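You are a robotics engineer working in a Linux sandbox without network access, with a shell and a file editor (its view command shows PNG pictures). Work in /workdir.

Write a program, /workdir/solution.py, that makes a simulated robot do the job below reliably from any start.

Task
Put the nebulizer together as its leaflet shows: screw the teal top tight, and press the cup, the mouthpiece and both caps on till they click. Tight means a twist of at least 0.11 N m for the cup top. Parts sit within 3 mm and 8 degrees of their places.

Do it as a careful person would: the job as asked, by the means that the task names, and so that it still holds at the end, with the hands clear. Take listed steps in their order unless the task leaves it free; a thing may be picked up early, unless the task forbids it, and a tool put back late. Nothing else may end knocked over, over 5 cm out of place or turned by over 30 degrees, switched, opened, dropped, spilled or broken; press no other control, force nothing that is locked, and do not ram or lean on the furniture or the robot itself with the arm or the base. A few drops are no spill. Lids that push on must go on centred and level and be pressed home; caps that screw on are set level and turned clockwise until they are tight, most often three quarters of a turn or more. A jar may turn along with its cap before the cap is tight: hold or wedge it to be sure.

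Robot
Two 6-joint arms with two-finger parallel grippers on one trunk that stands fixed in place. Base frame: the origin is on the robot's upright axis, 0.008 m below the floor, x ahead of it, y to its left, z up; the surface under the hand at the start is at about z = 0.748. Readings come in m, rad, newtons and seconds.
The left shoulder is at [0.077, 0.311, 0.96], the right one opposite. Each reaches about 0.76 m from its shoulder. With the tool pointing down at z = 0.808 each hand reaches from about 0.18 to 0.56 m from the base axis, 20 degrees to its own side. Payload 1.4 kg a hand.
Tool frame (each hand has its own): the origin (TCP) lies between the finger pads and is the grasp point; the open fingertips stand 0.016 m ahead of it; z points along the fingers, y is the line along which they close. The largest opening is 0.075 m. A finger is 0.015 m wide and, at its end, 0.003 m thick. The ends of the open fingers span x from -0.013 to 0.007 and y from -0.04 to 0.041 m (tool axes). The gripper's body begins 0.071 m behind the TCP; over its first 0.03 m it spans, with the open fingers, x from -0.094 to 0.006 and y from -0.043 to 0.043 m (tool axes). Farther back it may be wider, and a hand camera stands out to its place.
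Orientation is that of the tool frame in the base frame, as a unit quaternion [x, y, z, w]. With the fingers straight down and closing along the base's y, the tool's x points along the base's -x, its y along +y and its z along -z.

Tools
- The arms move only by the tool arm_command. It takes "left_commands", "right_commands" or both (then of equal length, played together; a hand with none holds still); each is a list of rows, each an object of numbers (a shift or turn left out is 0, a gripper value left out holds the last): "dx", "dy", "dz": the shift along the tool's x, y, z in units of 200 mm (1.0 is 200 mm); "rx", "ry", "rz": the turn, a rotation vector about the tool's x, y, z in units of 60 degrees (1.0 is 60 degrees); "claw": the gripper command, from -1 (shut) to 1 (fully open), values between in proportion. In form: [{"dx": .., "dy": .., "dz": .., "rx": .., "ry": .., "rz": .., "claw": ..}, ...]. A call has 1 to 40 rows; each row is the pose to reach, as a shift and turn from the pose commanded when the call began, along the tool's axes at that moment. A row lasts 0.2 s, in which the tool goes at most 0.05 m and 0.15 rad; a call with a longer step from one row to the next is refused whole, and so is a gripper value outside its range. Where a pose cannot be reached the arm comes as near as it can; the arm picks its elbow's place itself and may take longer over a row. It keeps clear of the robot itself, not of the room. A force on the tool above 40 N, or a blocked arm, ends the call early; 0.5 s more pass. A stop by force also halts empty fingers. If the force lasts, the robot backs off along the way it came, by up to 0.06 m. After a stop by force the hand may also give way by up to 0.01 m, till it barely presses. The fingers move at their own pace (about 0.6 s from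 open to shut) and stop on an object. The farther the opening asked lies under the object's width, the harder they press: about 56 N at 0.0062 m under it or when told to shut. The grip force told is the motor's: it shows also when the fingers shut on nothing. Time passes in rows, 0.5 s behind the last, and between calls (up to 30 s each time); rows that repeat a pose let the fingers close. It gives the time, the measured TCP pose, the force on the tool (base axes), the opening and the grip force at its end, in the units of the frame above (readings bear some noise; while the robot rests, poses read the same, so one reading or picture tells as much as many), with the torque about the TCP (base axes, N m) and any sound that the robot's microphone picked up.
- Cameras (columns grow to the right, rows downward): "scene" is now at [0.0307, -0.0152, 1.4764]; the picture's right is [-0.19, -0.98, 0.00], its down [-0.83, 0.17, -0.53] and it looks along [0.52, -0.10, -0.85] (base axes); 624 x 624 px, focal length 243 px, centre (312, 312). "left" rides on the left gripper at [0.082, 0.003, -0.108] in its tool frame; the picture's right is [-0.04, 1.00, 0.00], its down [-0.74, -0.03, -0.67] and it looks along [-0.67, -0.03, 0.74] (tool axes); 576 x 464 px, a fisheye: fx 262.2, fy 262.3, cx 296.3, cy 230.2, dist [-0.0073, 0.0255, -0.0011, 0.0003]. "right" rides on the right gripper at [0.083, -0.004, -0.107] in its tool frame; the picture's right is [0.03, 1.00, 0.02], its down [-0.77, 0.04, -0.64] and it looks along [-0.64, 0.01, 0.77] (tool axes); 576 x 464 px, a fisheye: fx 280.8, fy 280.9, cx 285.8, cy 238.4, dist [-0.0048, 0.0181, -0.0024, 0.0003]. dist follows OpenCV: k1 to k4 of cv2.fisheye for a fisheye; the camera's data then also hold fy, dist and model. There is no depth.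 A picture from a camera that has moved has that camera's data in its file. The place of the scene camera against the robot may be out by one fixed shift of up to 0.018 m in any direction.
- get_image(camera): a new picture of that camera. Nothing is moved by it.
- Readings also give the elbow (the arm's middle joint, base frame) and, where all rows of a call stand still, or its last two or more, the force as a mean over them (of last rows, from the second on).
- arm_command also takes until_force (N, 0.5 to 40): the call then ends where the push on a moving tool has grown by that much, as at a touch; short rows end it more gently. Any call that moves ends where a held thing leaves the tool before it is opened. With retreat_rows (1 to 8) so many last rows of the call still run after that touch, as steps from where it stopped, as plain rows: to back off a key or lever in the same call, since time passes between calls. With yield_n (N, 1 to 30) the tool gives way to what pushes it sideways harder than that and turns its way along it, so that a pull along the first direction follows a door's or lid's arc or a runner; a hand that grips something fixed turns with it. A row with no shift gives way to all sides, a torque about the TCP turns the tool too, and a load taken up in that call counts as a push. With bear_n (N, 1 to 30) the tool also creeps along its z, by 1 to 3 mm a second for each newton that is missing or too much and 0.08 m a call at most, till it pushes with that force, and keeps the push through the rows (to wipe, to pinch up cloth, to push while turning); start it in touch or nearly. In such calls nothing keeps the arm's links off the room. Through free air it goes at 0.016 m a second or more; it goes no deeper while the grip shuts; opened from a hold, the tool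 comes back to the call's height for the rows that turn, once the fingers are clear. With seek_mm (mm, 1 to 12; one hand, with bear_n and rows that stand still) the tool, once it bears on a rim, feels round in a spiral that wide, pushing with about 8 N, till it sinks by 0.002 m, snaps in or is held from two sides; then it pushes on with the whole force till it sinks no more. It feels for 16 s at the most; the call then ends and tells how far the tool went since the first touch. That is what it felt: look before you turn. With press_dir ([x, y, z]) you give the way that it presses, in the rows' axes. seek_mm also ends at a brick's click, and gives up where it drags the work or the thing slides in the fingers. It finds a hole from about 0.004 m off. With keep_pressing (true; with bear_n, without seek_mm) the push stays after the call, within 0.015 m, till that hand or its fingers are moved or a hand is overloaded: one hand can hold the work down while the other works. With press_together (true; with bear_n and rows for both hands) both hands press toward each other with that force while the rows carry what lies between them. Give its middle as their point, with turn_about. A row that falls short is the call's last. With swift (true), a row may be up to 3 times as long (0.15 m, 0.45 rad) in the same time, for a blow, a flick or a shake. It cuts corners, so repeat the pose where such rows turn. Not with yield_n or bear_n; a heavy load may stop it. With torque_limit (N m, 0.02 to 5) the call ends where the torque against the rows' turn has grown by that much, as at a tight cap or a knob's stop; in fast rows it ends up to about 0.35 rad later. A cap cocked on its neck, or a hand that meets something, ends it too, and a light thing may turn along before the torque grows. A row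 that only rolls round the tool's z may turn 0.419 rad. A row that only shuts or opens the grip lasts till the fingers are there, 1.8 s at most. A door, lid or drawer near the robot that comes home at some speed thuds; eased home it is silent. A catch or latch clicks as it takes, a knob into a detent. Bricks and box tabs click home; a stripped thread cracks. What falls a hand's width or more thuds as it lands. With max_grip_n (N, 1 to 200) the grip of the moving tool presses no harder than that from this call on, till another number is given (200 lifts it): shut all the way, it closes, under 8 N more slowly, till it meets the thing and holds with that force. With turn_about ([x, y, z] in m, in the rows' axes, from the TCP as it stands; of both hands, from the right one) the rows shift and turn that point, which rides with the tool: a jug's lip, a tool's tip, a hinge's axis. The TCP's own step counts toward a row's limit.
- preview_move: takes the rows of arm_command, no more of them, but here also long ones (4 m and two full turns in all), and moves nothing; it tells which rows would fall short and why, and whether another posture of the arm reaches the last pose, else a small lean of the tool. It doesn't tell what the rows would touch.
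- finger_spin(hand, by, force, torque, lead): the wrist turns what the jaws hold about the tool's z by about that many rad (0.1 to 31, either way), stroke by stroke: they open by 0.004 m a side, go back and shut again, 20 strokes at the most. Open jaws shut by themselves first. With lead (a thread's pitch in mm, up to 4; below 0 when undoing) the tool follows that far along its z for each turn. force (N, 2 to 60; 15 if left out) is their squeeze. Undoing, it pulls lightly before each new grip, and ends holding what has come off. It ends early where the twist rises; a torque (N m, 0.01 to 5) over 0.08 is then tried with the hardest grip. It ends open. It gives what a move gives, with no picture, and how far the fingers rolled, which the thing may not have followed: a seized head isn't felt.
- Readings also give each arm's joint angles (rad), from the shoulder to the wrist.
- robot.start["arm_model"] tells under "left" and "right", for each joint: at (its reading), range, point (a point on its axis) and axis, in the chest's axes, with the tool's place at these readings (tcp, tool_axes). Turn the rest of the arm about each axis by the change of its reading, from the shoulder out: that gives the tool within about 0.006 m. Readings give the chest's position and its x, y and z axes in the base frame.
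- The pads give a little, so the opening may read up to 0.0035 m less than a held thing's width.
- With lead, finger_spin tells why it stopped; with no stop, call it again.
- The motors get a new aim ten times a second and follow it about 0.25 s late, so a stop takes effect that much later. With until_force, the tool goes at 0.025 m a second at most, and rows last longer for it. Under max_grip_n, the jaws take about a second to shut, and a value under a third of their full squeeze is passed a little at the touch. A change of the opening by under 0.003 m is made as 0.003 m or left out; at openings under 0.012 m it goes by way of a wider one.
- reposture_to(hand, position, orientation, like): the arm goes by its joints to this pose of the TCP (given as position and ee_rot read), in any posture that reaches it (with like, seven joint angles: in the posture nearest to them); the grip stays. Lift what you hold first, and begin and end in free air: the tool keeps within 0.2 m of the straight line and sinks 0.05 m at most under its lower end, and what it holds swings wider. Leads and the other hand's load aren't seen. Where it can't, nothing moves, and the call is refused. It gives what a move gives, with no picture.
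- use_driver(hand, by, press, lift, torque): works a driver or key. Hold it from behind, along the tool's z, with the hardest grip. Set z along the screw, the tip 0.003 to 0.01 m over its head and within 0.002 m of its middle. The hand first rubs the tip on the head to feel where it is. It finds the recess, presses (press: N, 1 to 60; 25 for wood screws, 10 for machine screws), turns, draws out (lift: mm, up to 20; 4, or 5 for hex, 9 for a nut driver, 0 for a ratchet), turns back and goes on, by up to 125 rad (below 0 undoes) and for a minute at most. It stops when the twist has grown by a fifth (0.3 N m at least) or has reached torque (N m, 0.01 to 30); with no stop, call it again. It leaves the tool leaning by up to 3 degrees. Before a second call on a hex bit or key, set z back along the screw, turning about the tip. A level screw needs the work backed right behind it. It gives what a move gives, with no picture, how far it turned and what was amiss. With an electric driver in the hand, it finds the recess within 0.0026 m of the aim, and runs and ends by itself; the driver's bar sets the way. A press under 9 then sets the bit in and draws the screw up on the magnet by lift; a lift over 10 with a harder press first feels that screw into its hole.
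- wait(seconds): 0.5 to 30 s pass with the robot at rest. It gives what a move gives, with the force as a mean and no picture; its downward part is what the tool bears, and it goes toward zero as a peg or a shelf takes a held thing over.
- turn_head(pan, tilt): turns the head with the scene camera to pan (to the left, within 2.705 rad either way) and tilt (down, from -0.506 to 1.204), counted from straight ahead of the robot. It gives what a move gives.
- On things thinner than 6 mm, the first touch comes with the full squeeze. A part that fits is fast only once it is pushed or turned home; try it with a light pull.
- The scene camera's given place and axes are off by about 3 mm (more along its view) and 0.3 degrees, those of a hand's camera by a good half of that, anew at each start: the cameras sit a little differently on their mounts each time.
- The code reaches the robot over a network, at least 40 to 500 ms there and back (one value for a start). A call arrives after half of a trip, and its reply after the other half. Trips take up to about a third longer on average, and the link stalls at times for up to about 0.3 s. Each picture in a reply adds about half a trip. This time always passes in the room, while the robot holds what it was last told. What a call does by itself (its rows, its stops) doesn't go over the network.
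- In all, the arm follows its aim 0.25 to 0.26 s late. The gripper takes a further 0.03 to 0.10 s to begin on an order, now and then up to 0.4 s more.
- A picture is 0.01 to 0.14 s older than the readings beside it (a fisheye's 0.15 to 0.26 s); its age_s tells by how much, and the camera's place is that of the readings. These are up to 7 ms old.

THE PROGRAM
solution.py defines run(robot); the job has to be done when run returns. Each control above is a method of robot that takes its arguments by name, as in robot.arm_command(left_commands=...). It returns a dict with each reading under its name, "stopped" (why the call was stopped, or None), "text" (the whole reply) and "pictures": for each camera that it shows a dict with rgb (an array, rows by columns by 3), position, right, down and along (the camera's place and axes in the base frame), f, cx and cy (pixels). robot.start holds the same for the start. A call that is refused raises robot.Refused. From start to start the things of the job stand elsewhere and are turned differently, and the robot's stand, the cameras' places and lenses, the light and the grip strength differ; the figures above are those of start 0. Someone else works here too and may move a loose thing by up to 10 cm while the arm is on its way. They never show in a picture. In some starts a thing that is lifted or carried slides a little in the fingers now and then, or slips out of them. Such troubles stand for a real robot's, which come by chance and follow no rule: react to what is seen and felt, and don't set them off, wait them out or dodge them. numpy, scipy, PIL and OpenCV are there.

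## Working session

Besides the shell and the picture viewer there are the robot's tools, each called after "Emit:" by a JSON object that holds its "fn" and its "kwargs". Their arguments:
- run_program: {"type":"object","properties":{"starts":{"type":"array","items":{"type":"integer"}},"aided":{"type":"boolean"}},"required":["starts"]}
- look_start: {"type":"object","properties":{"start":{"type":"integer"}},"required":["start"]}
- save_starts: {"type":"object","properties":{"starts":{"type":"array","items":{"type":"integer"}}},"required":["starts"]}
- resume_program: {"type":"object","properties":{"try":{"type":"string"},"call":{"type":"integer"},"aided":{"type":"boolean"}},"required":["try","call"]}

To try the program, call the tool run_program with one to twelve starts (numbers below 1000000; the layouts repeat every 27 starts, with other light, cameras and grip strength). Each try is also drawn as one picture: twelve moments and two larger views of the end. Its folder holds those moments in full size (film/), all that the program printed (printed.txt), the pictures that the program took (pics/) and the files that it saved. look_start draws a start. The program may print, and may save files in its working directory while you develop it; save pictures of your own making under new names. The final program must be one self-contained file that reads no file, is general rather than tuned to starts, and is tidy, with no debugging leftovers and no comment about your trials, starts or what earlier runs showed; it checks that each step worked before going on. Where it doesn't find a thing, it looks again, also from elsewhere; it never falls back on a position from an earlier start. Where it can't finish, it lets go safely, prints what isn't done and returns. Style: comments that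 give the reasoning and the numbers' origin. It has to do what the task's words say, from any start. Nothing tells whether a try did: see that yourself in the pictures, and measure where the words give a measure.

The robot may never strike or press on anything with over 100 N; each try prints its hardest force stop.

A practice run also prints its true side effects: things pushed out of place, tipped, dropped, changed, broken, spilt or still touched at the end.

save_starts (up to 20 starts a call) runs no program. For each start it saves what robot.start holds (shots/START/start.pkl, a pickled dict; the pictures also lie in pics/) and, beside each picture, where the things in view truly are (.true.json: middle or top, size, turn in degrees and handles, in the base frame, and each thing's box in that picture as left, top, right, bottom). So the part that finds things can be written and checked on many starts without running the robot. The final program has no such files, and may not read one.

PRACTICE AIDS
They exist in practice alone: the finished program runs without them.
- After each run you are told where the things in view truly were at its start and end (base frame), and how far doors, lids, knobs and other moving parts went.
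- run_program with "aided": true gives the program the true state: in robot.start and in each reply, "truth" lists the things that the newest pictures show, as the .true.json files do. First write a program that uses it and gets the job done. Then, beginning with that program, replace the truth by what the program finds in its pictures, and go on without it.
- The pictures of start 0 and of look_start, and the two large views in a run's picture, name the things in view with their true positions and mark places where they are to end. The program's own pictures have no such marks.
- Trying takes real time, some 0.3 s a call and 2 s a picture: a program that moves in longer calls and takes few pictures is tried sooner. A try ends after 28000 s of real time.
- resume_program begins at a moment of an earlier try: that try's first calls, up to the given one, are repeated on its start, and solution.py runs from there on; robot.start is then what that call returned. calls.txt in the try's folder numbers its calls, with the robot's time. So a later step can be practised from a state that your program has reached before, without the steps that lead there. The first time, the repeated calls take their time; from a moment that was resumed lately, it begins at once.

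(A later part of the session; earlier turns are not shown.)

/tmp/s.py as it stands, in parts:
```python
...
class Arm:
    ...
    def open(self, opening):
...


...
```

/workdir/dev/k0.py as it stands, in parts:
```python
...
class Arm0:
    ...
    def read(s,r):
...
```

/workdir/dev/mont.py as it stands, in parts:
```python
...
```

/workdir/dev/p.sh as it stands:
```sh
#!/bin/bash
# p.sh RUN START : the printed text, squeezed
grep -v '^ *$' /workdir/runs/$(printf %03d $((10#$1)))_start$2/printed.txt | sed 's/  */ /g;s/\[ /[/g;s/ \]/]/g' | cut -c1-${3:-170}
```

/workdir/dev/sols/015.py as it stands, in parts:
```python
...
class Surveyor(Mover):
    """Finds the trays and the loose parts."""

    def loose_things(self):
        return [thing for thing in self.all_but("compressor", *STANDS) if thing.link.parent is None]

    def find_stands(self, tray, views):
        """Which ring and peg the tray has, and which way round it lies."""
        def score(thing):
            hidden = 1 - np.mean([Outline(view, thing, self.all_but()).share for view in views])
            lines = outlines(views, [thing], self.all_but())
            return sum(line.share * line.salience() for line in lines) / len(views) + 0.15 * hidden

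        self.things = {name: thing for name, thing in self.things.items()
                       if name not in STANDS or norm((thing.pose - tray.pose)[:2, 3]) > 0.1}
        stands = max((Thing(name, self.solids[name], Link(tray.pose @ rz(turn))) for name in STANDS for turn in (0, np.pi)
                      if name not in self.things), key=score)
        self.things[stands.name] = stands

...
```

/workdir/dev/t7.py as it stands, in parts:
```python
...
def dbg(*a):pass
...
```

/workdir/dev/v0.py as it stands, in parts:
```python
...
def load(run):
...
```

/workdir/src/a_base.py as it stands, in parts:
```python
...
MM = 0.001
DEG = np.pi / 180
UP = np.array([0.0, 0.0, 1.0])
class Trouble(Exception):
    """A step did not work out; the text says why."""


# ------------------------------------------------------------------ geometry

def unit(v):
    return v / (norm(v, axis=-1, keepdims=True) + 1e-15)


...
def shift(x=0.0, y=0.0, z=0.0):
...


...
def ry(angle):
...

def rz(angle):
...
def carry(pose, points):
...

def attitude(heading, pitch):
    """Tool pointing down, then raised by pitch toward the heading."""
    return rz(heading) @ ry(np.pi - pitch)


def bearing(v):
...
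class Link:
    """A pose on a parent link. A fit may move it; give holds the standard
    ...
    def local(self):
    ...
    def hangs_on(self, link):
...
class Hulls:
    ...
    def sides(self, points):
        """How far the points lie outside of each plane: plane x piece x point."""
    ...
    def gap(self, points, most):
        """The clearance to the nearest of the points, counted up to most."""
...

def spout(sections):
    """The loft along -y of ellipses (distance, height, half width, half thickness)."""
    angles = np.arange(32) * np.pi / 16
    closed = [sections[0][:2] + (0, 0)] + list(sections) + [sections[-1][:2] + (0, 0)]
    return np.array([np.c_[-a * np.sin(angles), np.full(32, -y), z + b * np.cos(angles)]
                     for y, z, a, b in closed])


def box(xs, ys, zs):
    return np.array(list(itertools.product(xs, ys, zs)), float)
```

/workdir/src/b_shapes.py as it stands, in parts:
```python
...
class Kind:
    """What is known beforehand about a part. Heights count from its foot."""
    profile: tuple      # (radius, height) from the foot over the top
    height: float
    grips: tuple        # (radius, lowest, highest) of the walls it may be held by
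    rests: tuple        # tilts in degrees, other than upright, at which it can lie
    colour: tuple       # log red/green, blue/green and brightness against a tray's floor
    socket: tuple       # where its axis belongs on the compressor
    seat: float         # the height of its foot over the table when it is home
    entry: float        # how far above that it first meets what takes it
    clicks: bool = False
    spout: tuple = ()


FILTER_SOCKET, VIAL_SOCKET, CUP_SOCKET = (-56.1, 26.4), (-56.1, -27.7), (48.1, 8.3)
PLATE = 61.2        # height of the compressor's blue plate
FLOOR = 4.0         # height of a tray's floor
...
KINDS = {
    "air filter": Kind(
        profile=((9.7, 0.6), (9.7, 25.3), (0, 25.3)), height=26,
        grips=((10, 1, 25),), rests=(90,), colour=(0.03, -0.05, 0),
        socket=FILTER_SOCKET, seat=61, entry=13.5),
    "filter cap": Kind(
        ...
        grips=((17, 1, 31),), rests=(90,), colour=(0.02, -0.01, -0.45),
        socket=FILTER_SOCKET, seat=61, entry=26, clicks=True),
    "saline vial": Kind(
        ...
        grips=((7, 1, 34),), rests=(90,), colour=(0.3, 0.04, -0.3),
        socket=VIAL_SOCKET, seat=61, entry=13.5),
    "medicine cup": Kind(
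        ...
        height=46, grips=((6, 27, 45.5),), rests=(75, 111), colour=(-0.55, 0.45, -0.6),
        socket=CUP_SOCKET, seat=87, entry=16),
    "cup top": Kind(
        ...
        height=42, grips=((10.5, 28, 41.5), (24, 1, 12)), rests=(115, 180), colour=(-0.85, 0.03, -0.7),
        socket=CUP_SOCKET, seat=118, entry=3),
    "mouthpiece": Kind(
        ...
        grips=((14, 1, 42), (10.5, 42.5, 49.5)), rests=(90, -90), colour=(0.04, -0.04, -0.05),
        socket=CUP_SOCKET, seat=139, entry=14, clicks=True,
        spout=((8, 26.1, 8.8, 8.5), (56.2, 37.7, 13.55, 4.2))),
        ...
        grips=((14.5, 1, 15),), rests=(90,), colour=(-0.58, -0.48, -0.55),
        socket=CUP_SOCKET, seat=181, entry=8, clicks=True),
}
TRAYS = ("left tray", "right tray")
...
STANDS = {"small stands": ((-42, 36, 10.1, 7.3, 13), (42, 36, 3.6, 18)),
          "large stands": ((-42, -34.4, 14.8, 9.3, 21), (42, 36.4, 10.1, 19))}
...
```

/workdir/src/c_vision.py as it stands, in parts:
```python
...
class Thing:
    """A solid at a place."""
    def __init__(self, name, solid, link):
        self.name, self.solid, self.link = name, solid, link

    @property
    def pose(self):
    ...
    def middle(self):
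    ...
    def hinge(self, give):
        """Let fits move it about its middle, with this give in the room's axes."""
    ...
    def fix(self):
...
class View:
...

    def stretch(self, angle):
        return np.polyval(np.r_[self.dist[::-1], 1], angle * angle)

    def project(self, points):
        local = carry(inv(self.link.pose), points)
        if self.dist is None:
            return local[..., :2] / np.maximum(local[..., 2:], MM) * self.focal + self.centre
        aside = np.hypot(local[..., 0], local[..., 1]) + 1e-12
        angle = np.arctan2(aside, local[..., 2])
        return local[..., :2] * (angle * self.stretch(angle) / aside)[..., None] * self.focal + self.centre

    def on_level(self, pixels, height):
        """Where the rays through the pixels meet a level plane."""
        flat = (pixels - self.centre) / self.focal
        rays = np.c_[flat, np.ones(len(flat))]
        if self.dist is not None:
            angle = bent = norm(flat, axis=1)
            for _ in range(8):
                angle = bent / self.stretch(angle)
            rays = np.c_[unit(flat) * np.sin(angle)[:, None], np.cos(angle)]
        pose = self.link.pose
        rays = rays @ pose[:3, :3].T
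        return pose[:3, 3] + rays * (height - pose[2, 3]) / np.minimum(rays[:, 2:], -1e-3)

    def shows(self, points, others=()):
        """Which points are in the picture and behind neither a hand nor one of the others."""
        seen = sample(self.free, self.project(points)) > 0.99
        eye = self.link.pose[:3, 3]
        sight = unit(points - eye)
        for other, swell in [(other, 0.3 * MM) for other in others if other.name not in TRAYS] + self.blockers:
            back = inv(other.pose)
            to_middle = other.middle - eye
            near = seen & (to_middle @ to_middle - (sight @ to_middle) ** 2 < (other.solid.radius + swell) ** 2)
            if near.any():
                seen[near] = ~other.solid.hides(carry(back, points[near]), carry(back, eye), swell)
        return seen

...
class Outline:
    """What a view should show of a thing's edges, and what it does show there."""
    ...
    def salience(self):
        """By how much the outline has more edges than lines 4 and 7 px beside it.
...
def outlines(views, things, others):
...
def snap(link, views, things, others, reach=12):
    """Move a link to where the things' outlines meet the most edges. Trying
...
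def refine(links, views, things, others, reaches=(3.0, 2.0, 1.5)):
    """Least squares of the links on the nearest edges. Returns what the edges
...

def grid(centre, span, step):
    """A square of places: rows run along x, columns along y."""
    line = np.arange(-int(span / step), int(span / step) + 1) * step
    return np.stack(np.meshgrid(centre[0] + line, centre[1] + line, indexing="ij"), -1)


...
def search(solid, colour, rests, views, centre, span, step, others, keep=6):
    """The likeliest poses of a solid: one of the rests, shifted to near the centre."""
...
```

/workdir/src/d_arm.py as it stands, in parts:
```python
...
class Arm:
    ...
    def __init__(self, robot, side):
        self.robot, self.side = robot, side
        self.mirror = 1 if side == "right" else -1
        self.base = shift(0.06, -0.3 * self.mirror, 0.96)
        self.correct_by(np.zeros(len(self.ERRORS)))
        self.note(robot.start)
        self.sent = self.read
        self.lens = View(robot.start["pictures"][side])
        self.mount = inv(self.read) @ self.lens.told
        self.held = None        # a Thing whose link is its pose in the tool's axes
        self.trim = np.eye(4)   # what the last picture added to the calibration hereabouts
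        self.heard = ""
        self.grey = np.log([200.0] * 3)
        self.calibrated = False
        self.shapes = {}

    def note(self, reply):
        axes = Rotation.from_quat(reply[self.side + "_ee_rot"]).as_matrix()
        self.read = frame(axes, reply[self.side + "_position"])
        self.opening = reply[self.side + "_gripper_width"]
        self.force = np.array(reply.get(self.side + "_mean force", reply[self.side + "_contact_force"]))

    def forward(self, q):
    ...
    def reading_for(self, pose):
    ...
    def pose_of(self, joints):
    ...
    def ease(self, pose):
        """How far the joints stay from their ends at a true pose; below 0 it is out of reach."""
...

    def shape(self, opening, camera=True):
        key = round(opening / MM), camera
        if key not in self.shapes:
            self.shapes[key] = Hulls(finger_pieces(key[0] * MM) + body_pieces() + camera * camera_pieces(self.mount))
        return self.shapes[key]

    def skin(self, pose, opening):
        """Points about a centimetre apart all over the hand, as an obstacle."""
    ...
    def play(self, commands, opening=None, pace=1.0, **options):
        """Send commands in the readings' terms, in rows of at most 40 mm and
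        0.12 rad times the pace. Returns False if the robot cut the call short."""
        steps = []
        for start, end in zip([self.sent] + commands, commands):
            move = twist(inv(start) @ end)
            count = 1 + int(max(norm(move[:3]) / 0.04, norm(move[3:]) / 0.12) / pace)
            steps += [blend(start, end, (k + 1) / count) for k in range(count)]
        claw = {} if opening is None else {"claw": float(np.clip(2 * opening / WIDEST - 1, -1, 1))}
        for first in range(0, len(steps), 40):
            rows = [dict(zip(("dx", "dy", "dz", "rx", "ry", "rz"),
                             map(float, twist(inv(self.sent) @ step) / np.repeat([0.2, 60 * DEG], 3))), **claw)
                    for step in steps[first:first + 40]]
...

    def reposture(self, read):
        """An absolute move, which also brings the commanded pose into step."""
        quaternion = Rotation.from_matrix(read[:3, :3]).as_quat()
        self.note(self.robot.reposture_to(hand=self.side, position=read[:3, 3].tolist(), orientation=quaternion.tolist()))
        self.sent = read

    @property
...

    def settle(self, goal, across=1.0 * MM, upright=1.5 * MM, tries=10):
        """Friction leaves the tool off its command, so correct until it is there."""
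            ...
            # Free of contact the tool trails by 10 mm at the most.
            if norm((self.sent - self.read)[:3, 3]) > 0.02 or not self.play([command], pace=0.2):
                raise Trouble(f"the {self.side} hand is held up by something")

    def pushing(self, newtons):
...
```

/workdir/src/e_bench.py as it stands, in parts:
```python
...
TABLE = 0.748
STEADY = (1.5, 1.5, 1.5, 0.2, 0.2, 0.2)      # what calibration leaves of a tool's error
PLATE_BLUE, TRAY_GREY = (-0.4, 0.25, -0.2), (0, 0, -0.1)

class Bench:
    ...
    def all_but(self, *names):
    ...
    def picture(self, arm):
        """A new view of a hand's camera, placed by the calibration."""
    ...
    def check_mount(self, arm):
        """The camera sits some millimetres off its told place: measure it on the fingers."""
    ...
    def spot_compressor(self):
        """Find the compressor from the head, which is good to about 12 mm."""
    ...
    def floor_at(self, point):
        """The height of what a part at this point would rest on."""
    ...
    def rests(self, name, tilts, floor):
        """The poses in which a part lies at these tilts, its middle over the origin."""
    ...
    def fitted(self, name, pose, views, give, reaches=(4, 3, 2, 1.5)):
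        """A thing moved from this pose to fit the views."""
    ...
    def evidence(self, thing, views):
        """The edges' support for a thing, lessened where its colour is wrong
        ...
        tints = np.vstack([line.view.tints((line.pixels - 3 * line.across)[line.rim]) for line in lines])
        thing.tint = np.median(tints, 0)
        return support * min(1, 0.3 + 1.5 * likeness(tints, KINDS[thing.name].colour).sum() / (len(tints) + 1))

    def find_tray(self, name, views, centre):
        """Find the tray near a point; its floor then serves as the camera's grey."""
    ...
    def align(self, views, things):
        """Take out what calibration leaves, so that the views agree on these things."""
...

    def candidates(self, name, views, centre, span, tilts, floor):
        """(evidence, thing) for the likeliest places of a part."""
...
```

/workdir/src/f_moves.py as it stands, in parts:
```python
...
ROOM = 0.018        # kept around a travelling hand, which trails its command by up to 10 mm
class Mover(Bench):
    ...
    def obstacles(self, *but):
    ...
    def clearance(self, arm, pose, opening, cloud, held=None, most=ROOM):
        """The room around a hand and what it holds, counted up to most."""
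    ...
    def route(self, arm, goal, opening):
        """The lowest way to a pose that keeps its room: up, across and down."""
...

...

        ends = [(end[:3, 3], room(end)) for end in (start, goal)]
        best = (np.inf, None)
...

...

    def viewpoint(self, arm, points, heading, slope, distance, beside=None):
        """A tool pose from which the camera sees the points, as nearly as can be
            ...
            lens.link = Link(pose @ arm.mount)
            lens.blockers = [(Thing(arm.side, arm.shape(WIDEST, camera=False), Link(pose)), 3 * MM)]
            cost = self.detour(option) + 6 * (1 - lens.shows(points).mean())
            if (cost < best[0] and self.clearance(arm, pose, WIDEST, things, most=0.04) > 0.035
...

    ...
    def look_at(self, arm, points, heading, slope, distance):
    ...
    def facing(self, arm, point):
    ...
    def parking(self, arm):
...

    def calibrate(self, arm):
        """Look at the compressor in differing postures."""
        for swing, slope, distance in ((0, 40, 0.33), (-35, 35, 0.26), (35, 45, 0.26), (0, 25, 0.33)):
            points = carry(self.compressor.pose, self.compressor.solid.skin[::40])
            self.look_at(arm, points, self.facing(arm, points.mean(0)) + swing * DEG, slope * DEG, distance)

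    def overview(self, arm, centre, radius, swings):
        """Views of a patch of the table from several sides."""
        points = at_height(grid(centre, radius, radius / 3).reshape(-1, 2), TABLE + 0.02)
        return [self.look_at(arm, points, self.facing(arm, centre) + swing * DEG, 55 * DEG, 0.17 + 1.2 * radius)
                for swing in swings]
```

```bash
cd /workdir; dev/p.sh 16 44 130| awk '/== mouth/,/== valve/' | head -6; ls runs/016_start44/d*.jpg | wc -l; python dev/mont.py /tmp/a.png 5 1 - $(ls runs/016_start44/d*.jpg | sed -n '30,34p') $(ls runs/016_start15/d*.jpg | sed -n '41,43p;48,49p'); python - <<'E'
import pickle
log=pickle.load(open('/workdir/runs/016_start44/log.pkl','rb'))
for i in range(330,370):
    for t in log[i][2].get('truth',[]):
        if t['name']=='mouthpiece': print(i,t)
E
```

```text
[336] == mouthpiece right 28.0
[339] sight 0.36 tool [1.28 1.34 -0.22 -0.35 0.58 -0.19] part [-0.11 0.17 0.09 0.21 0.24 0.03]
[347] sight 0.28 tool [-1.62 -0.05 -0.25 0.39 -0.77 0.32] part [0.59 -0.28 -0.23 -0.4 0.27 -1.43]
[358] grip 28.4 30.01 52.8
[360] hold 0.2 [-1.42 0.44 -0.81 -0.13 -0.71 -0.66]
[365] measure [0.29, 0.2, 0.65, 0.61] [0.16 -1.14 0.5] [0.07 1.42 0.43] [0.84 -0.16 -0.77 -0.72 -0.72 -0.48]
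51
330 {'name': 'mouthpiece', 'centre': [0.5, -0.25, 0.773], 'size': [0.03, 0.075, 0.054], 'yaw': 169.0, 'tilt': 2, 'foot_top_z': [0.745, 0.802]}
331 {'name': 'mouthpiece', 'centre': [0.5, -0.25, 0.773], 'size': [0.03, 0.075, 0.054], 'yaw': 169.0, 'tilt': 2, 'foot_top_z': [0.745, 0.802]}
332 {'name': 'mouthpiece', 'centre': [0.5, -0.25, 0.773], 'size': [0.03, 0.075, 0.054], 'yaw': 169.0, 'tilt': 2, 'foot_top_z': [0.745, 0.802]}
333 {'name': 'mouthpiece', 'centre': [0.5, -0.25, 0.773], 'size': [0.03, 0.075, 0.054], 'yaw': 169.0, 'tilt': 2, 'foot_top_z': [0.745, 0.802]}
334 {'name': 'mouthpiece', 'centre': [0.5, -0.25, 0.773], 'size': [0.03, 0.075, 0.054], 'yaw': 169.0, 'tilt': 2, 'foot_top_z': [0.745, 0.802]}
335 {'name': 'mouthpiece', 'centre': [0.5, -0.25, 0.773], 'size': [0.03, 0.075, 0.054], 'yaw': 169.0, 'tilt': 2, 'foot_top_z': [0.745, 0.802]}
336 {'name': 'mouthpiece', 'centre': [0.5, -0.25, 0.773], 'size': [0.03, 0.075, 0.054], 'yaw': 169.0, 'tilt': 2, 'foot_top_z': [0.745, 0.802]}
337 {'name': 'mouthpiece', 'centre': [0.5, -0.25, 0.773], 'size': [0.03, 0.075, 0.054], 'yaw': 169.0, 'tilt': 2, 'foot_top_z': [0.745, 0.802]}
338 {'name': 'mouthpiece', 'centre': [0.5, -0.25, 0.773], 'size': [0.03, 0.075, 0.054], 'yaw': 169.0, 'tilt': 2, 'foot_top_z': [0.745, 0.802]}
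339 {'name': 'mouthpiece', 'centre': [0.5, -0.25, 0.773], 'size': [0.03, 0.075, 0.054], 'yaw': 169.0, 'tilt': 2, 'foot_top_z': [0.745, 0.802]}
340 {'name': 'mouthpiece', 'centre': [0.5, -0.25, 0.773], 'size': [0.03, 0.075, 0.054], 'yaw': 169.0, 'tilt': 2, 'foot_top_z': [0.745, 0.802]}
341 {'name': 'mouthpiece', 'centre': [0.5, -0.25, 0.773], 'size': [0.03, 0.075, 0.054], 'yaw': 169.0, 'tilt': 2, 'foot_top_z': [0.745, 0.802]}
342 {'name': 'mouthpiece', 'centre': [0.5, -0.25, 0.773], 'size': [0.03, 0.075, 0.054], 'yaw': 169.0, 'tilt': 2, 'foot_top_z': [0.745, 0.802]}
343 {'name': 'mouthpiece', 'centre': [0.5, -0.25, 0.773], 'size': [0.03, 0.075, 0.054], 'yaw': 169.0, 'tilt': 2, 'foot_top_z': [0.745, 0.802]}
344 {'name': 'mouthpiece', 'centre': [0.5, -0.25, 0.773], 'size': [0.03, 0.075, 0.054], 'yaw': 169.0, 'tilt': 2, 'foot_top_z': [0.745, 0.802]}
345 {'name': 'mouthpiece', 'centre': [0.5, -0.25, 0.773], 'size': [0.03, 0.075, 0.054], 'yaw': 169.0, 'tilt': 2, 'foot_top_z': [0.745, 0.802]}
346 {'name': 'mouthpiece', 'centre': [0.5, -0.25, 0.773], 'size': [0.03, 0.075, 0.054], 'yaw': 169.0, 'tilt': 2, 'foot_top_z': [0.745, 0.802]}
347 {'name': 'mouthpiece', 'centre': [0.5, -0.25, 0.773], 'size': [0.03, 0.075, 0.054], 'yaw': 169.0, 'tilt': 2, 'foot_top_z': [0.745, 0.802]}
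348 {'name': 'mouthpiece', 'centre': [0.5, -0.25, 0.773], 'size': [0.03, 0.075, 0.054], 'yaw': 169.0, 'tilt': 2, 'foot_top_z': [0.745, 0.802]}
349 {'name': 'mouthpiece', 'centre': [0.5, -0.25, 0.773], 'size': [0.03, 0.075, 0.054], 'yaw': 169.0, 'tilt': 2, 'foot_top_z': [0.745, 0.802]}
350 {'name': 'mouthpiece', 'centre': [0.5, -0.25, 0.773], 'size': [0.03, 0.075, 0.054], 'yaw': 169.0, 'tilt': 2, 'foot_top_z': [0.745, 0.802]}
351 {'name': 'mouthpiece', 'centre': [0.5, -0.25, 0.773], 'size': [0.03, 0.075, 0.054], 'yaw': 169.0, 'tilt': 2, 'foot_top_z': [0.745, 0.802]}
352 {'name': 'mouthpiece', 'centre': [0.5, -0.25, 0.773], 'size': [0.03, 0.075, 0.054], 'yaw': 169.0, 'tilt': 2, 'foot_top_z': [0.745, 0.802]}
353 {'name': 'mouthpiece', 'centre': [0.5, -0.25, 0.773], 'size': [0.03, 0.075, 0.054], 'yaw': 169.0, 'tilt': 2, 'foot_top_z': [0.745, 0.802]}
354 {'name': 'mouthpiece', 'centre': [0.5, -0.25, 0.773], 'size': [0.03, 0.075, 0.054], 'yaw': 169.0, 'tilt': 2, 'foot_top_z': [0.745, 0.802]}
355 {'name': 'mouthpiece', 'centre': [0.5, -0.25, 0.773], 'size': [0.03, 0.075, 0.054], 'yaw': 169.0, 'tilt': 2, 'foot_top_z': [0.745, 0.802]}
356 {'name': 'mouthpiece', 'centre': [0.5, -0.25, 0.773], 'size': [0.03, 0.075, 0.054], 'yaw': 169.0, 'tilt': 2, 'foot_top_z': [0.745, 0.802]}
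357 {'name': 'mouthpiece', 'centre': [0.5, -0.25, 0.773], 'size': [0.03, 0.075, 0.054], 'yaw': 169.0, 'tilt': 2, 'foot_top_z': [0.745, 0.802]}
358 {'name': 'mouthpiece', 'centre': [0.495, -0.25, 0.774], 'size': [0.03, 0.075, 0.054], 'yaw': -179.0, 'tilt': 4, 'foot_top_z': [0.745, 0.803]}
359 {'name': 'mouthpiece', 'centre': [0.492, -0.25, 0.807], 'size': [0.03, 0.075, 0.054], 'yaw': -179.0, 'tilt': 4, 'foot_top_z': [0.778, 0.836]}
360 {'name': 'mouthpiece', 'centre': [0.492, -0.25, 0.807], 'size': [0.03, 0.075, 0.054], 'yaw': -179.0, 'tilt': 4, 'foot_top_z': [0.778, 0.836]}
361 {'name': 'mouthpiece', 'centre': [0.492, -0.25, 0.807], 'size': [0.03, 0.075, 0.054], 'yaw': -179.0, 'tilt': 4, 'foot_top_z': [0.778, 0.836]}
362 {'name': 'mouthpiece', 'centre': [0.492, -0.25, 0.807], 'size': [0.03, 0.075, 0.054], 'yaw': -179.0, 'tilt': 4, 'foot_top_z': [0.778, 0.836]}
363 {'name': 'mouthpiece', 'centre': [0.486, -0.072, 0.947], 'size': [0.03, 0.075, 0.054], 'yaw': -87.0, 'tilt': 0, 'foot_top_z': [0.92, 0.974]}
364 {'name': 'mouthpiece', 'centre': [0.486, -0.072, 0.947], 'size': [0.03, 0.075, 0.054], 'yaw': -87.0, 'tilt': 0, 'foot_top_z': [0.92, 0.974]}
365 {'name': 'mouthpiece', 'centre': [0.486, -0.072, 0.947], 'size': [0.03, 0.075, 0.054], 'yaw': -87.0, 'tilt': 0, 'foot_top_z': [0.92, 0.974]}
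366 {'name': 'mouthpiece', 'centre': [0.486, -0.068, 0.947], 'size': [0.03, 0.075, 0.054], 'yaw': -87.0, 'tilt': 1, 'foot_top_z': [0.92, 0.975]}
367 {'name': 'mouthpiece', 'centre': [0.486, -0.068, 0.947], 'size': [0.03, 0.075, 0.054], 'yaw': -87.0, 'tilt': 1, 'foot_top_z': [0.92, 0.975]}
368 {'name': 'mouthpiece', 'centre': [0.486, -0.068, 0.947], 'size': [0.03, 0.075, 0.054], 'yaw': -87.0, 'tilt': 1, 'foot_top_z': [0.92, 0.975]}
369 {'name': 'mouthpiece', 'centre': [0.487, -0.067, 0.942], 'size': [0.03, 0.075, 0.054], 'yaw': -87.0, 'tilt': 1, 'foot_top_z': [0.915, 0.969]}
```

View /tmp/a.png

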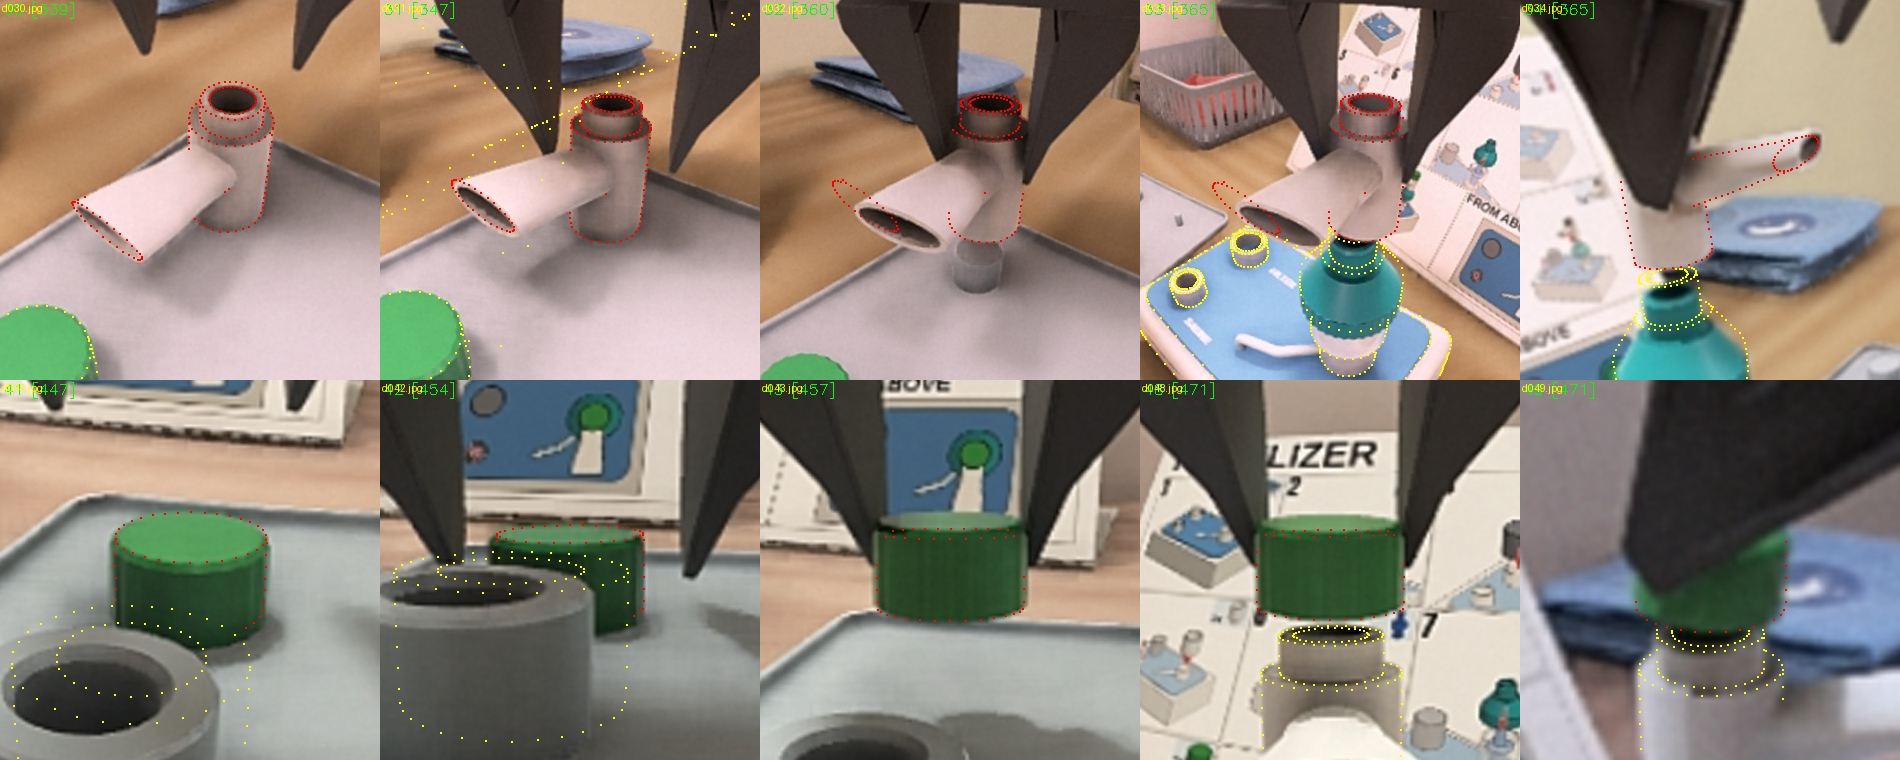

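```bash
cd /workdir; cp -r src /tmp/src_016; python - <<'E'
import sys;sys.path.insert(0,'dev');from ed import *
# ---- base
cut('a_base.py','def spout(sections):','def box(','''def spout(sections):
    """The loft along -y of ellipses (distance, height, half width, half thickness).
    Each is the polygon of the same 32 tangents, so that all faces are flat."""
    angles, half = np.arange(32) * np.pi / 16, np.pi / 32
    rings = []
    for y, z, a, b in [sections[0][:2] + (0, 0)] + list(sections) + [sections[-1][:2] + (0, 0)]:
        before, after = (np.hypot(a * np.sin(angles + k), b * np.cos(angles + k)) for k in (-half, half))
        corners = ((after + before) / np.cos(half) + 1j * (after - before) / np.sin(half)) / 2 * np.exp(1j * angles)
        rings.append(np.c_[-corners.imag, np.full(32, -y), z + corners.real])
    return np.array(rings)


''')
ed('a_base.py','''    """A step did not work out; the text says why."""
''','''    """A step did not work out; the text says why."""


class Stopped(Trouble):
    """The robot cut a move short."""
''','''def attitude(''','''def about(point, turn):
    """A turn, made about a point instead of the origin."""
    return shift(*point) @ turn @ shift(*-point)


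def attitude(''')
# ---- shapes
ed('b_shapes.py','seat=139, entry=14','seat=138.5, entry=14','seat=181, entry=8','seat=180, entry=8.5',
'''    clicks: bool = False
''','''    onto: str = None    # the part that it goes onto, if not the compressor
    clicks: bool = False
    squeeze: int = 200  # the grip's limit in N; 200 is the full grip of about 54 N
''','socket=FILTER_SOCKET, seat=61, entry=13.5)','socket=FILTER_SOCKET, seat=61, entry=13.5, squeeze=15)',
'entry=26, clicks','entry=26, onto="air filter", clicks','socket=VIAL_SOCKET, seat=61, entry=13.5)','socket=VIAL_SOCKET, seat=61, entry=13.5, squeeze=15)',
'seat=87, entry=16)','seat=87, entry=16, onto="medicine cup", squeeze=25)','seat=118, entry=3)','seat=118, entry=3, onto="medicine cup")',
'entry=14, clicks','entry=14, onto="cup top", clicks','entry=8.5, clicks','entry=8.5, onto="mouthpiece", clicks',
'the height of its foot over the table when it is home','the height of its foot over the table when it is pushed home')
# ---- vision
cut('c_vision.py','    def on_level(','    def shows(','')
ed('c_vision.py','''    def stretch(self, angle):
        return np.polyval(np.r_[self.dist[::-1], 1], angle * angle)

''','','''        angle = np.arctan2(aside, local[..., 2])
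        return local[..., :2] * (angle * self.stretch(angle) / aside)[..., None] * self.focal + self.centre
''','''        # Past 90 degrees the lens's polynomial could fold points back into the picture.
        angle = np.minimum(np.arctan2(aside, local[..., 2]), np.pi / 2)
        bent = angle * np.polyval(np.r_[self.dist[::-1], 1], angle * angle)
        return local[..., :2] * (bent / aside)[..., None] * self.focal + self.centre
''','''        self.name, self.solid, self.link = name, solid, link
''','''        self.name, self.solid, self.link = name, solid, link
        self.evidence = 0.0     # how well the pictures that found it showed it
''','''def grid(''','''def follow(link, views, thing, others, reach=12):
    """Snap and refine a thing's link. An outline changes its form as the thing
    turns, so where it is free to turn the fit starts from several turns."""
    fits = []
    for start in [np.zeros(6)] + [2 * sign * np.eye(6)[k] for k in range(3, 6) for sign in (1, -1) if link.give[k] > 3.5 * DEG]:
        link.moved = start
        snap(link, views, [thing], others, reach)
        refine([link], views, [thing], others)
        support = sum(line.support() for line in outlines(views, [thing], others)) / len(views)
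        fits.append((support - 0.003 * link.moved @ link.moved, link.moved))
    link.moved = max(fits, key=lambda fit: fit[0])[1]


def grid(''')
# ---- arm
ed('d_arm.py','''        self.trim = np.eye(4) ''','''        self.hold = None        # how the fingers are shut on a part, if they are
        self.in_step = False    # whether sent is what the robot takes as commanded
        self.trim = np.eye(4) ''',
'''        self.force = np.array(reply.get(self.side + "_mean force", reply[self.side + "_contact_force"]))
''','''        self.angles = reply[self.side + "_joint angles"]
        self.torque = reply[self.side + "_torque"]
        self.force = np.array(reply.get(self.side + "_mean force", reply[self.side + "_contact_force"]))  #DEV
''','''    def shape(self''','''    def within_reach(self, pose):
        """The pose with its fingers raised outward just enough to be reached, or None."""
        outward = rz(bearing((pose - self.base)[:2, 3]))
        leaned = (about(pose[:3, 3], outward @ ry(-lean * DEG) @ inv(outward)) @ pose for lean in range(0, 60, 2))
        return next((pose for pose in leaned if self.ease(pose) > 0.05), None)

    def shape(self''','''0.12 rad times the pace. Returns False if the robot cut the call short."""''','''0.12 rad times the pace."""''',
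'''                self.sent = self.read
                return False
        return True
''','''                self.sent, self.in_step = self.read, False
                raise Stopped(f"the {self.side} hand was stopped: {reply['stopped'] or 'out of reach'}")
            if self.held and self.opening < 0.4 * self.hold.width:
                raise Trouble(f"the {self.held.name} has slipped out of the fingers")
''','''orientation=quaternion.tolist()))
        self.sent = read
''','''orientation=quaternion.tolist(),
                                          like=list(self.angles)))
        self.sent, self.in_step = read, True
''','''> 0.02 or not self.play([command], pace=0.2):
                raise Trouble(f"the {self.side} hand is held up by something")
''','''> 0.025:
                raise Trouble(f"the {self.side} hand is held up by something")
            self.play([command], pace=0.2)
''','tries=10','tries=8')
# ---- moves
cut('f_moves.py','        ends = [(end[:3, 3], room(end))','    def viewpoint(','''        def climb(end, top):
            heights = np.arange(top, end[2, 3] + 0.01, -0.025)[::-1]
            poses = [end] + [arm.within_reach(shift(z=height - end[2, 3]) @ end) for height in heights]
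            return [arm.joints(pose) for pose in poses if pose is not None]

        ends = [(end[:3, 3], room(end)) for end in (start, goal)]
        best = (np.inf, None)
        for top in min(start[2, 3], goal[2, 3]) + np.arange(0, 0.33, 0.025):
            joints = climb(start, top) + climb(goal, top)[::-1]
            way = [arm.pose_of(q) for a, b in zip(joints, joints[1:])
                   for q in np.linspace(a, b, 2 + int(abs((b - a) * [1, 1, 0.7, 0.6, 0.6, 0.4]).max() / 0.025))[1:]]
            # Near its ends a way cannot have more room than they do.
            lack = max(min(ROOM, *(gap - 2 * MM + 0.25 * norm(pose[:2, 3] - at[:2]) for at, gap in ends)) - room(pose)
                       for pose in way)
            best = min(best, (lack, way), key=lambda pair: pair[0])
            if lack < 0.5 * MM:
                break
        if best[0] > 10 * MM:
            raise Trouble(f"the {arm.side} hand has no free way")
        return best[1][::-2][::-1]

    def travel(self, arm, goal, opening=None):
        if norm((goal - arm.pose)[:2, 3]) > 0.03:
            arm.trim = np.eye(4)
        way = self.route(arm, goal, arm.opening if opening is None else opening)
        arm.play([arm.reading_for(pose) for pose in way + way[-1:]], opening)

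    def withdraw(self, arm):
        """Draw a hand out from among things: upward, backward or between, whichever has most room."""
        cloud, here = self.obstacles(), arm.pose

        def room(way):
            poses = [shift(*share * way) @ here for share in (0.15, 0.3, 0.5, 0.75, 1)]
            gaps = [self.clearance(arm, pose, arm.opening, cloud, arm.held) for pose in poses]
            return min(gaps) + 0.1 * np.mean(gaps) - (arm.ease(poses[-1]) < 0.05)

        ways = [0.05 * unit(up * UP - (1 - up) * here[:3, 2]) for up in ((1,) if arm.held else (1, 0.5, 0))]
        arm.play([shift(*max(ways, key=room)) @ arm.sent], pace=0.25)

''')
ed('f_moves.py','''    def calibrate(self, arm):''','''    def park(self, arm):
        if norm((arm.pose - self.parking(arm))[:3, 3]) > 0.05:
            self.travel(arm, self.parking(arm))

    def calibrate(self, arm, postures=4):''','''(35, 45, 0.26), (0, 25, 0.33)):
            points = carry(self.compressor.pose, self.compressor.solid.skin[::40])
            self.look_at(arm, points, self.facing(arm, points.mean(0)) + swing * DEG, slope * DEG, distance)
''','''(35, 45, 0.26), (0, 25, 0.33))[:postures]:
            points = carry(self.compressor.pose, self.compressor.solid.skin[::40])
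            views.append(self.look_at(arm, points, self.facing(arm, points.mean(0)) + swing * DEG, slope * DEG, distance))
        return 2 * sum(view.registered is True for view in views) > postures
''','''in differing postures."""
''','''in differing postures; True if most of the looks found it."""
        views = []
''','''Link(pose)), 3 * MM)]
''','''Link(pose)), 3 * MM),
                             (Thing(other.side, other.shape(other.opening), Link(beside)), 0)]
''','''        """Views of a patch of the table from several sides."""
''','''        """Views of a patch of the table from several sides."""
        self.park(self.other(arm))
''')
# ---- bench
cut('e_bench.py','    def candidates(',None,'')
s=open('src/e_bench.py').read().rstrip()+'\n';open('src/e_bench.py','w').write(s)
ed('e_bench.py','        thing.tint = np.median(tints, 0)\n','','PLATE_BLUE, TRAY_GREY = (-0.4, 0.25, -0.2), (0, 0, -0.1)','PLATE_BLUE = (-0.4, 0.25, -0.2)')
E
cat > src/g_survey.py <<'E'


# ------------------------------------------------------------ finding the parts

# Evidence: parts score 0.2 to 0.6, look-alikes up to 0.22, bare places under 0.1.
GONE, FOUND, SURE = 0.12, 0.19, 0.26
SPAN = 0.18         # how far around the middle of its views a search goes


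class Surveyor(Mover):
    """Finds the trays and the loose parts."""

    def mounted(self, name):
        return name in self.things and self.things[name].link.hangs_on(self.compressor.link)

    def loose_near(self, centre):
        return [thing for thing in self.all_but(*STANDS)
                if not self.mounted(thing.name) and norm(thing.middle[:2] - centre) < SPAN]

    def find_stands(self, tray, views):
        """Which ring and peg the tray has, and which way round it lies."""
        def score(thing):
            hidden = 1 - np.mean([Outline(view, thing, self.all_but()).share for view in views])
            lines = outlines(views, [thing], self.all_but())
            return sum(line.share * line.salience() for line in lines) / len(views) + 0.15 * hidden

        stands = max((Thing(name, self.solids[name], Link(tray.pose @ rz(turn))) for name in STANDS for turn in (0, np.pi)
                      if name not in self.things), key=score)
        self.things[stands.name] = stands

    def guesses(self, name, views, centre, floor):
        """Rough poses of a part near the centre, standing or lying at about this height."""
        solid = self.solids[name]
        for tilts in ((0,), KINDS[name].rests):
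            for pose in search(solid, KINDS[name].colour, self.rests(name, tilts, floor), views, centre, SPAN,
                               2.5 * MM, self.all_but(name, *STANDS), keep=8):
                yield shift(z=self.floor_at(carry(pose, solid.middle)) - floor) @ pose

    def assessed(self, name, pose, views, centre, closely):
        """A part fitted from this pose, with its evidence. That counts less at
        the edge of the views, and nothing where the part would be inside another."""
        part = self.fitted(name, pose, views, (3, 3, 1, 2, 2, 5))
        if closely:
            follow(part.hinge((2.5, 2.5, 1, 2, 2, 3)), views, part, self.all_but(), 8)
            part.fix()
        if all(part.solid.gap(carry(inv(part.pose) @ other.pose, other.solid.skin), 0) > -4.5 * MM
               for other in self.all_but(name, *TRAYS, *STANDS)):
            part.evidence = self.evidence(part, views) - 0.8 * max(0, norm(part.middle[:2] - centre) - 0.12)
        return part

    def take_stock(self, names, views, centre, floors=(FLOOR,)):
        """Look for these parts, and keep what beats an earlier find. The clearest
        goes first: it helps to align the views for the pale ones."""
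        found = [self.assessed(name, pose, views, centre, False) for name in names for floor in floors
                 for pose in self.guesses(name, views, centre, TABLE + floor * self.scale * MM)]
        while True:
            found = [part for name in names for part in
                     sorted((part for part in found if part.name == name), key=lambda part: -part.evidence)[:5]]
            found = [self.assessed(part.name, part.pose, views, centre, True) for part in found if part.evidence > GONE / 2]
            best = max(found, key=lambda part: part.evidence, default=None)
            if best is None or best.evidence < FOUND:
                return
            found = [part for part in found if part.name != best.name]
            dbg('find', best.name, best.evidence, best.middle * 1e3, round(best.pose[2, 2], 1))
            if best.name not in self.things or best.evidence > self.things[best.name].evidence:
                self.things[best.name] = best
                self.align(views, self.loose_near(centre))

    def doubtful(self, name):
        return name not in self.things or not (self.mounted(name) or self.things[name].evidence >= SURE)

    def survey_side(self, arm):
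        """Find the tray on this arm's side of the compressor anew, and the parts on and about it."""
        name = arm.side + " tray"
        centre = self.compressor.pose[:2, 3] + [-0.04, -0.24 * arm.mirror]
        if name in self.things:
            centre = self.things[name].pose[:2, 3]
            self.things = {key: thing for key, thing in self.things.items()
                           if self.mounted(key) or norm(thing.middle[:2] - centre) > 0.13}
        views = self.overview(arm, centre, 0.12, (0,))
        tray = self.find_tray(name, views, centre)
        centre = tray.pose[:2, 3] if tray else centre
        views += self.overview(arm, centre, 0.08, (-40, 0, 40))
        if tray:
            self.align(views, [tray])
        self.take_stock([part for part in KINDS if self.doubtful(part)], views, centre)
        if tray:
            self.find_stands(tray, views)

    def locate(self, name, last):
        """Look for a part where it was last known, on the nearer tray, and then all over the table."""
        self.things.pop(name, None)
        patches = sorted(itertools.product((0.36, 0.55), (-0.42, -0.21, 0, 0.21, 0.42)), key=lambda patch: norm(patch - last))
        for k, centre in enumerate(np.array([last] + patches)):
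            arm = self.arms[int(centre[1] < 0)]
            if k == 1:
                self.survey_side(arm)
            if self.doubtful(name):
                views = self.overview(arm, centre, 0.09, (-40, 0, 40))
                self.align(views, [thing for thing in self.loose_near(centre) if self.evidence(thing, views) > FOUND])
                self.take_stock([name], views, centre, (FLOOR, PLATE))
            if not self.doubtful(name) or (k == 0 and name in self.things):
                break
        if name not in self.things:
            raise Trouble(f"the {name} is not to be found")

    def find_compressor(self, arm, postures):
        """Measure the compressor with a hand; if it is not there, ask the head again."""
        for pan in (0.0, 0.3, -0.3):
            if arm.calibrated and pan == 0 and self.calibrate(arm, postures):
                return
            for each in self.arms:
                self.park(each)
            self.robot.turn_head(pan=pan, tilt=0.9)
            if self.spot_compressor() and self.calibrate(arm, postures):
                return
        raise Trouble("the compressor is not to be found")

    def survey(self):
        for arm in self.arms:
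            arm.reposture(self.parking(arm))
        self.robot.turn_head(pan=0.0, tilt=0.9)
        self.spot_compressor()
        for arm in self.arms:
            self.park(self.other(arm))
            self.check_mount(arm)
            self.calibrate(arm)
            self.survey_side(arm)
E
cat dev/det.sh dev/t6.py dev/t7.py dev/t8.py; ls /tmp/sv_* /tmp/b_*
```

```text
cd /workdir
A="009_start1 010_start27 010_start31 010_start32 010_start34 010_start36";B="010_start12 010_start21 010_start44 010_start8 010_start15"
[ -n "$1" ] && (python dev/t5.py $A & python dev/t5.py $B; wait) | sed 's/True/T/g'
(python dev/t6.py $A >/tmp/o1 & python dev/t6.py $B >/tmp/o2; wait); sort /tmp/o1 /tmp/o2 | sed 's/\[[^]]*\]//g' | awk '{k=$1" "$2; if($1=="mouthpiece")k=$1; if(k!=p){printf "\n%s: ",k;p=k}; sub(/^.*start/,""); printf "%s:%s/%s ",$1,$5,$7}'
exec(open('/workdir/dev/S.py').read())
SIDE={n:'left' if i in(0,1,2,4) else 'right' for i,n in enumerate(KINDS)}
ORDER=['mist baffle','saline vial','filter cap','air filter','cup top','valve cap','mouthpiece','medicine cup']
res=[]
for run in sys.argv[1:]:
    B,out=pickle.load(open(f'/tmp/sv_{run}.pkl','rb'))
    for n in ORDER:
        V,t,T=out[SIDE[n]];t0=time.time()
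        c=sorted(B.candidates(n,V,t.pose[:2,3],.2,(0,),TABLE+.004)+B.candidates(n,V,t.pose[:2,3],.2,KINDS[n].rests,TABLE+.004),key=lambda p:-p[0])
        tr=carry(B.compressor.pose@inv(tpose(T['nebulizer compressor'])),np.array(T[n]['centre']));d=[norm((x.middle-tr)[:2]) for e,x in c]
        tilt=lambda x:angle_between(x.pose[:3,2],UP)/DEG
        ok=[dd<.012 and abs(tilt(x)-T[n]['tilt'])<25 for dd,(e,x) in zip(d,c)]
        good=[p for p,o in zip(c,ok) if o];bad=[(p,dd) for p,o,dd in zip(c,ok,d) if not o]
        print(f'{n:13s} {run[4:]:8s} tilt {T[n]["tilt"]:3.0f} good',*((round(good[0][0],2),good[0][1].tint,(good[0][1].middle-tr)*1e3) if good else ('NONE',)),'bad',*((round(bad[0][0][0],2),round(bad[0][1]*1e3),round(tilt(bad[0][0][1]))) if bad else ()),f'{time.time()-t0:.1f}s')
        if good:
            B.things[n]=good[0][1];B.align(V,[t]+[x for x in B.things.values() if SIDE.get(x.name)==SIDE[n]])
            if n in('medicine cup','mouthpiece'): pickle.dump([zoomon(v,[l],230,run[9:]+' %.2f'%l.support()) for v in V for l in outlines([v],[good[0][1]],B.all_but())],open(f'/tmp/im_{n[:3]}_{run}.pkl','wb'))
    if len(sys.argv)<=3:
        for s,(V,t,T) in out.items():
            for v in V: print(s,v.tool.moved*STEADY)
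            res+=[zoomon(v,outlines([v],[x for x in B.things.values() if x is t or x is B.compressor or SIDE.get(x.name)==s],B.all_but()),480) for v in V]
        show(res,4)
exec(open('/workdir/dev/S.py').read())
def dbg(*a):pass
for run in sys.argv[1:]:
    B,out=pickle.load(open(f'/tmp/sv_{run}.pkl','rb'));B.__class__=Planner
    for s,(V,t,T) in out.items():
        for n in BOLDEST_FIRST:
            if (n in ("air filter", "filter cap", "saline vial", "mist baffle"))==(s=='left'): B.find_part(n,V,t.pose[:2,3],.2)
        B.find_stands(t,V)
    print(run,[(n,round(B.things[n].pose[1,3],2),round(bearing(B.things[n].pose[:2,0])/DEG)) for n in STANDS],[n for n in KINDS if n not in B.things])
    pickle.dump(B,open(f'/tmp/b_{run}.pkl','wb'))
exec(open('/workdir/dev/S.py').read())
def desc(B,n,p,pose):
    if p is None: return 'NONE'
    c=B.obstacles(n);o=f'{p.arm.side[0]} c{p.cost:.1f} w{p.width*1e3:.0f} h{p.grasp[2,3]*1e3:.0f} a{np.arctan2(-p.grasp[2,0],-p.grasp[2,2])/DEG:.0f}'
    for T,e in((pose@p.grasp,SPREAD),(p.target@p.grasp,RELEASE)): o+=f' [hd{wrap(bearing(T[:2,1])-np.pi/2)/DEG:.0f} e{p.arm.ease(T):.2f} g{B.clearance(p.arm,T,p.width+e,c)*1e3:.0f}]'
    return o
if __name__=='__main__':
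  for run in sys.argv[1:]:
    B=pickle.load(open(f'/tmp/b_{run}.pkl','rb'))
    for n in KINDS:
        t0=time.time();p=B.plan(n,B.things[n].pose,B.compressor.pose@B.home(n),True);print(f'{n:13s}{run[9:]:3s}',desc(B,n,p,B.things[n].pose),f'{time.time()-t0:.0f}s')
        B.things[n].link=Link(B.home(n),B.compressor.link)
/tmp/b_009_start1.pkl
/tmp/b_010_start12.pkl
/tmp/b_010_start15.pkl
/tmp/b_010_start21.pkl
/tmp/b_010_start27.pkl
/tmp/b_010_start31.pkl
/tmp/b_010_start32.pkl
/tmp/b_010_start34.pkl
/tmp/b_010_start36.pkl
/tmp/b_010_start44.pkl
/tmp/b_010_start8.pkl
/tmp/sv_009_start1.pkl
/tmp/sv_010_start12.pkl
/tmp/sv_010_start15.pkl
/tmp/sv_010_start21.pkl
/tmp/sv_010_start27.pkl
/tmp/sv_010_start31.pkl
/tmp/sv_010_start32.pkl
/tmp/sv_010_start34.pkl
/tmp/sv_010_start36.pkl
/tmp/sv_010_start44.pkl
/tmp/sv_010_start8.pkl
```

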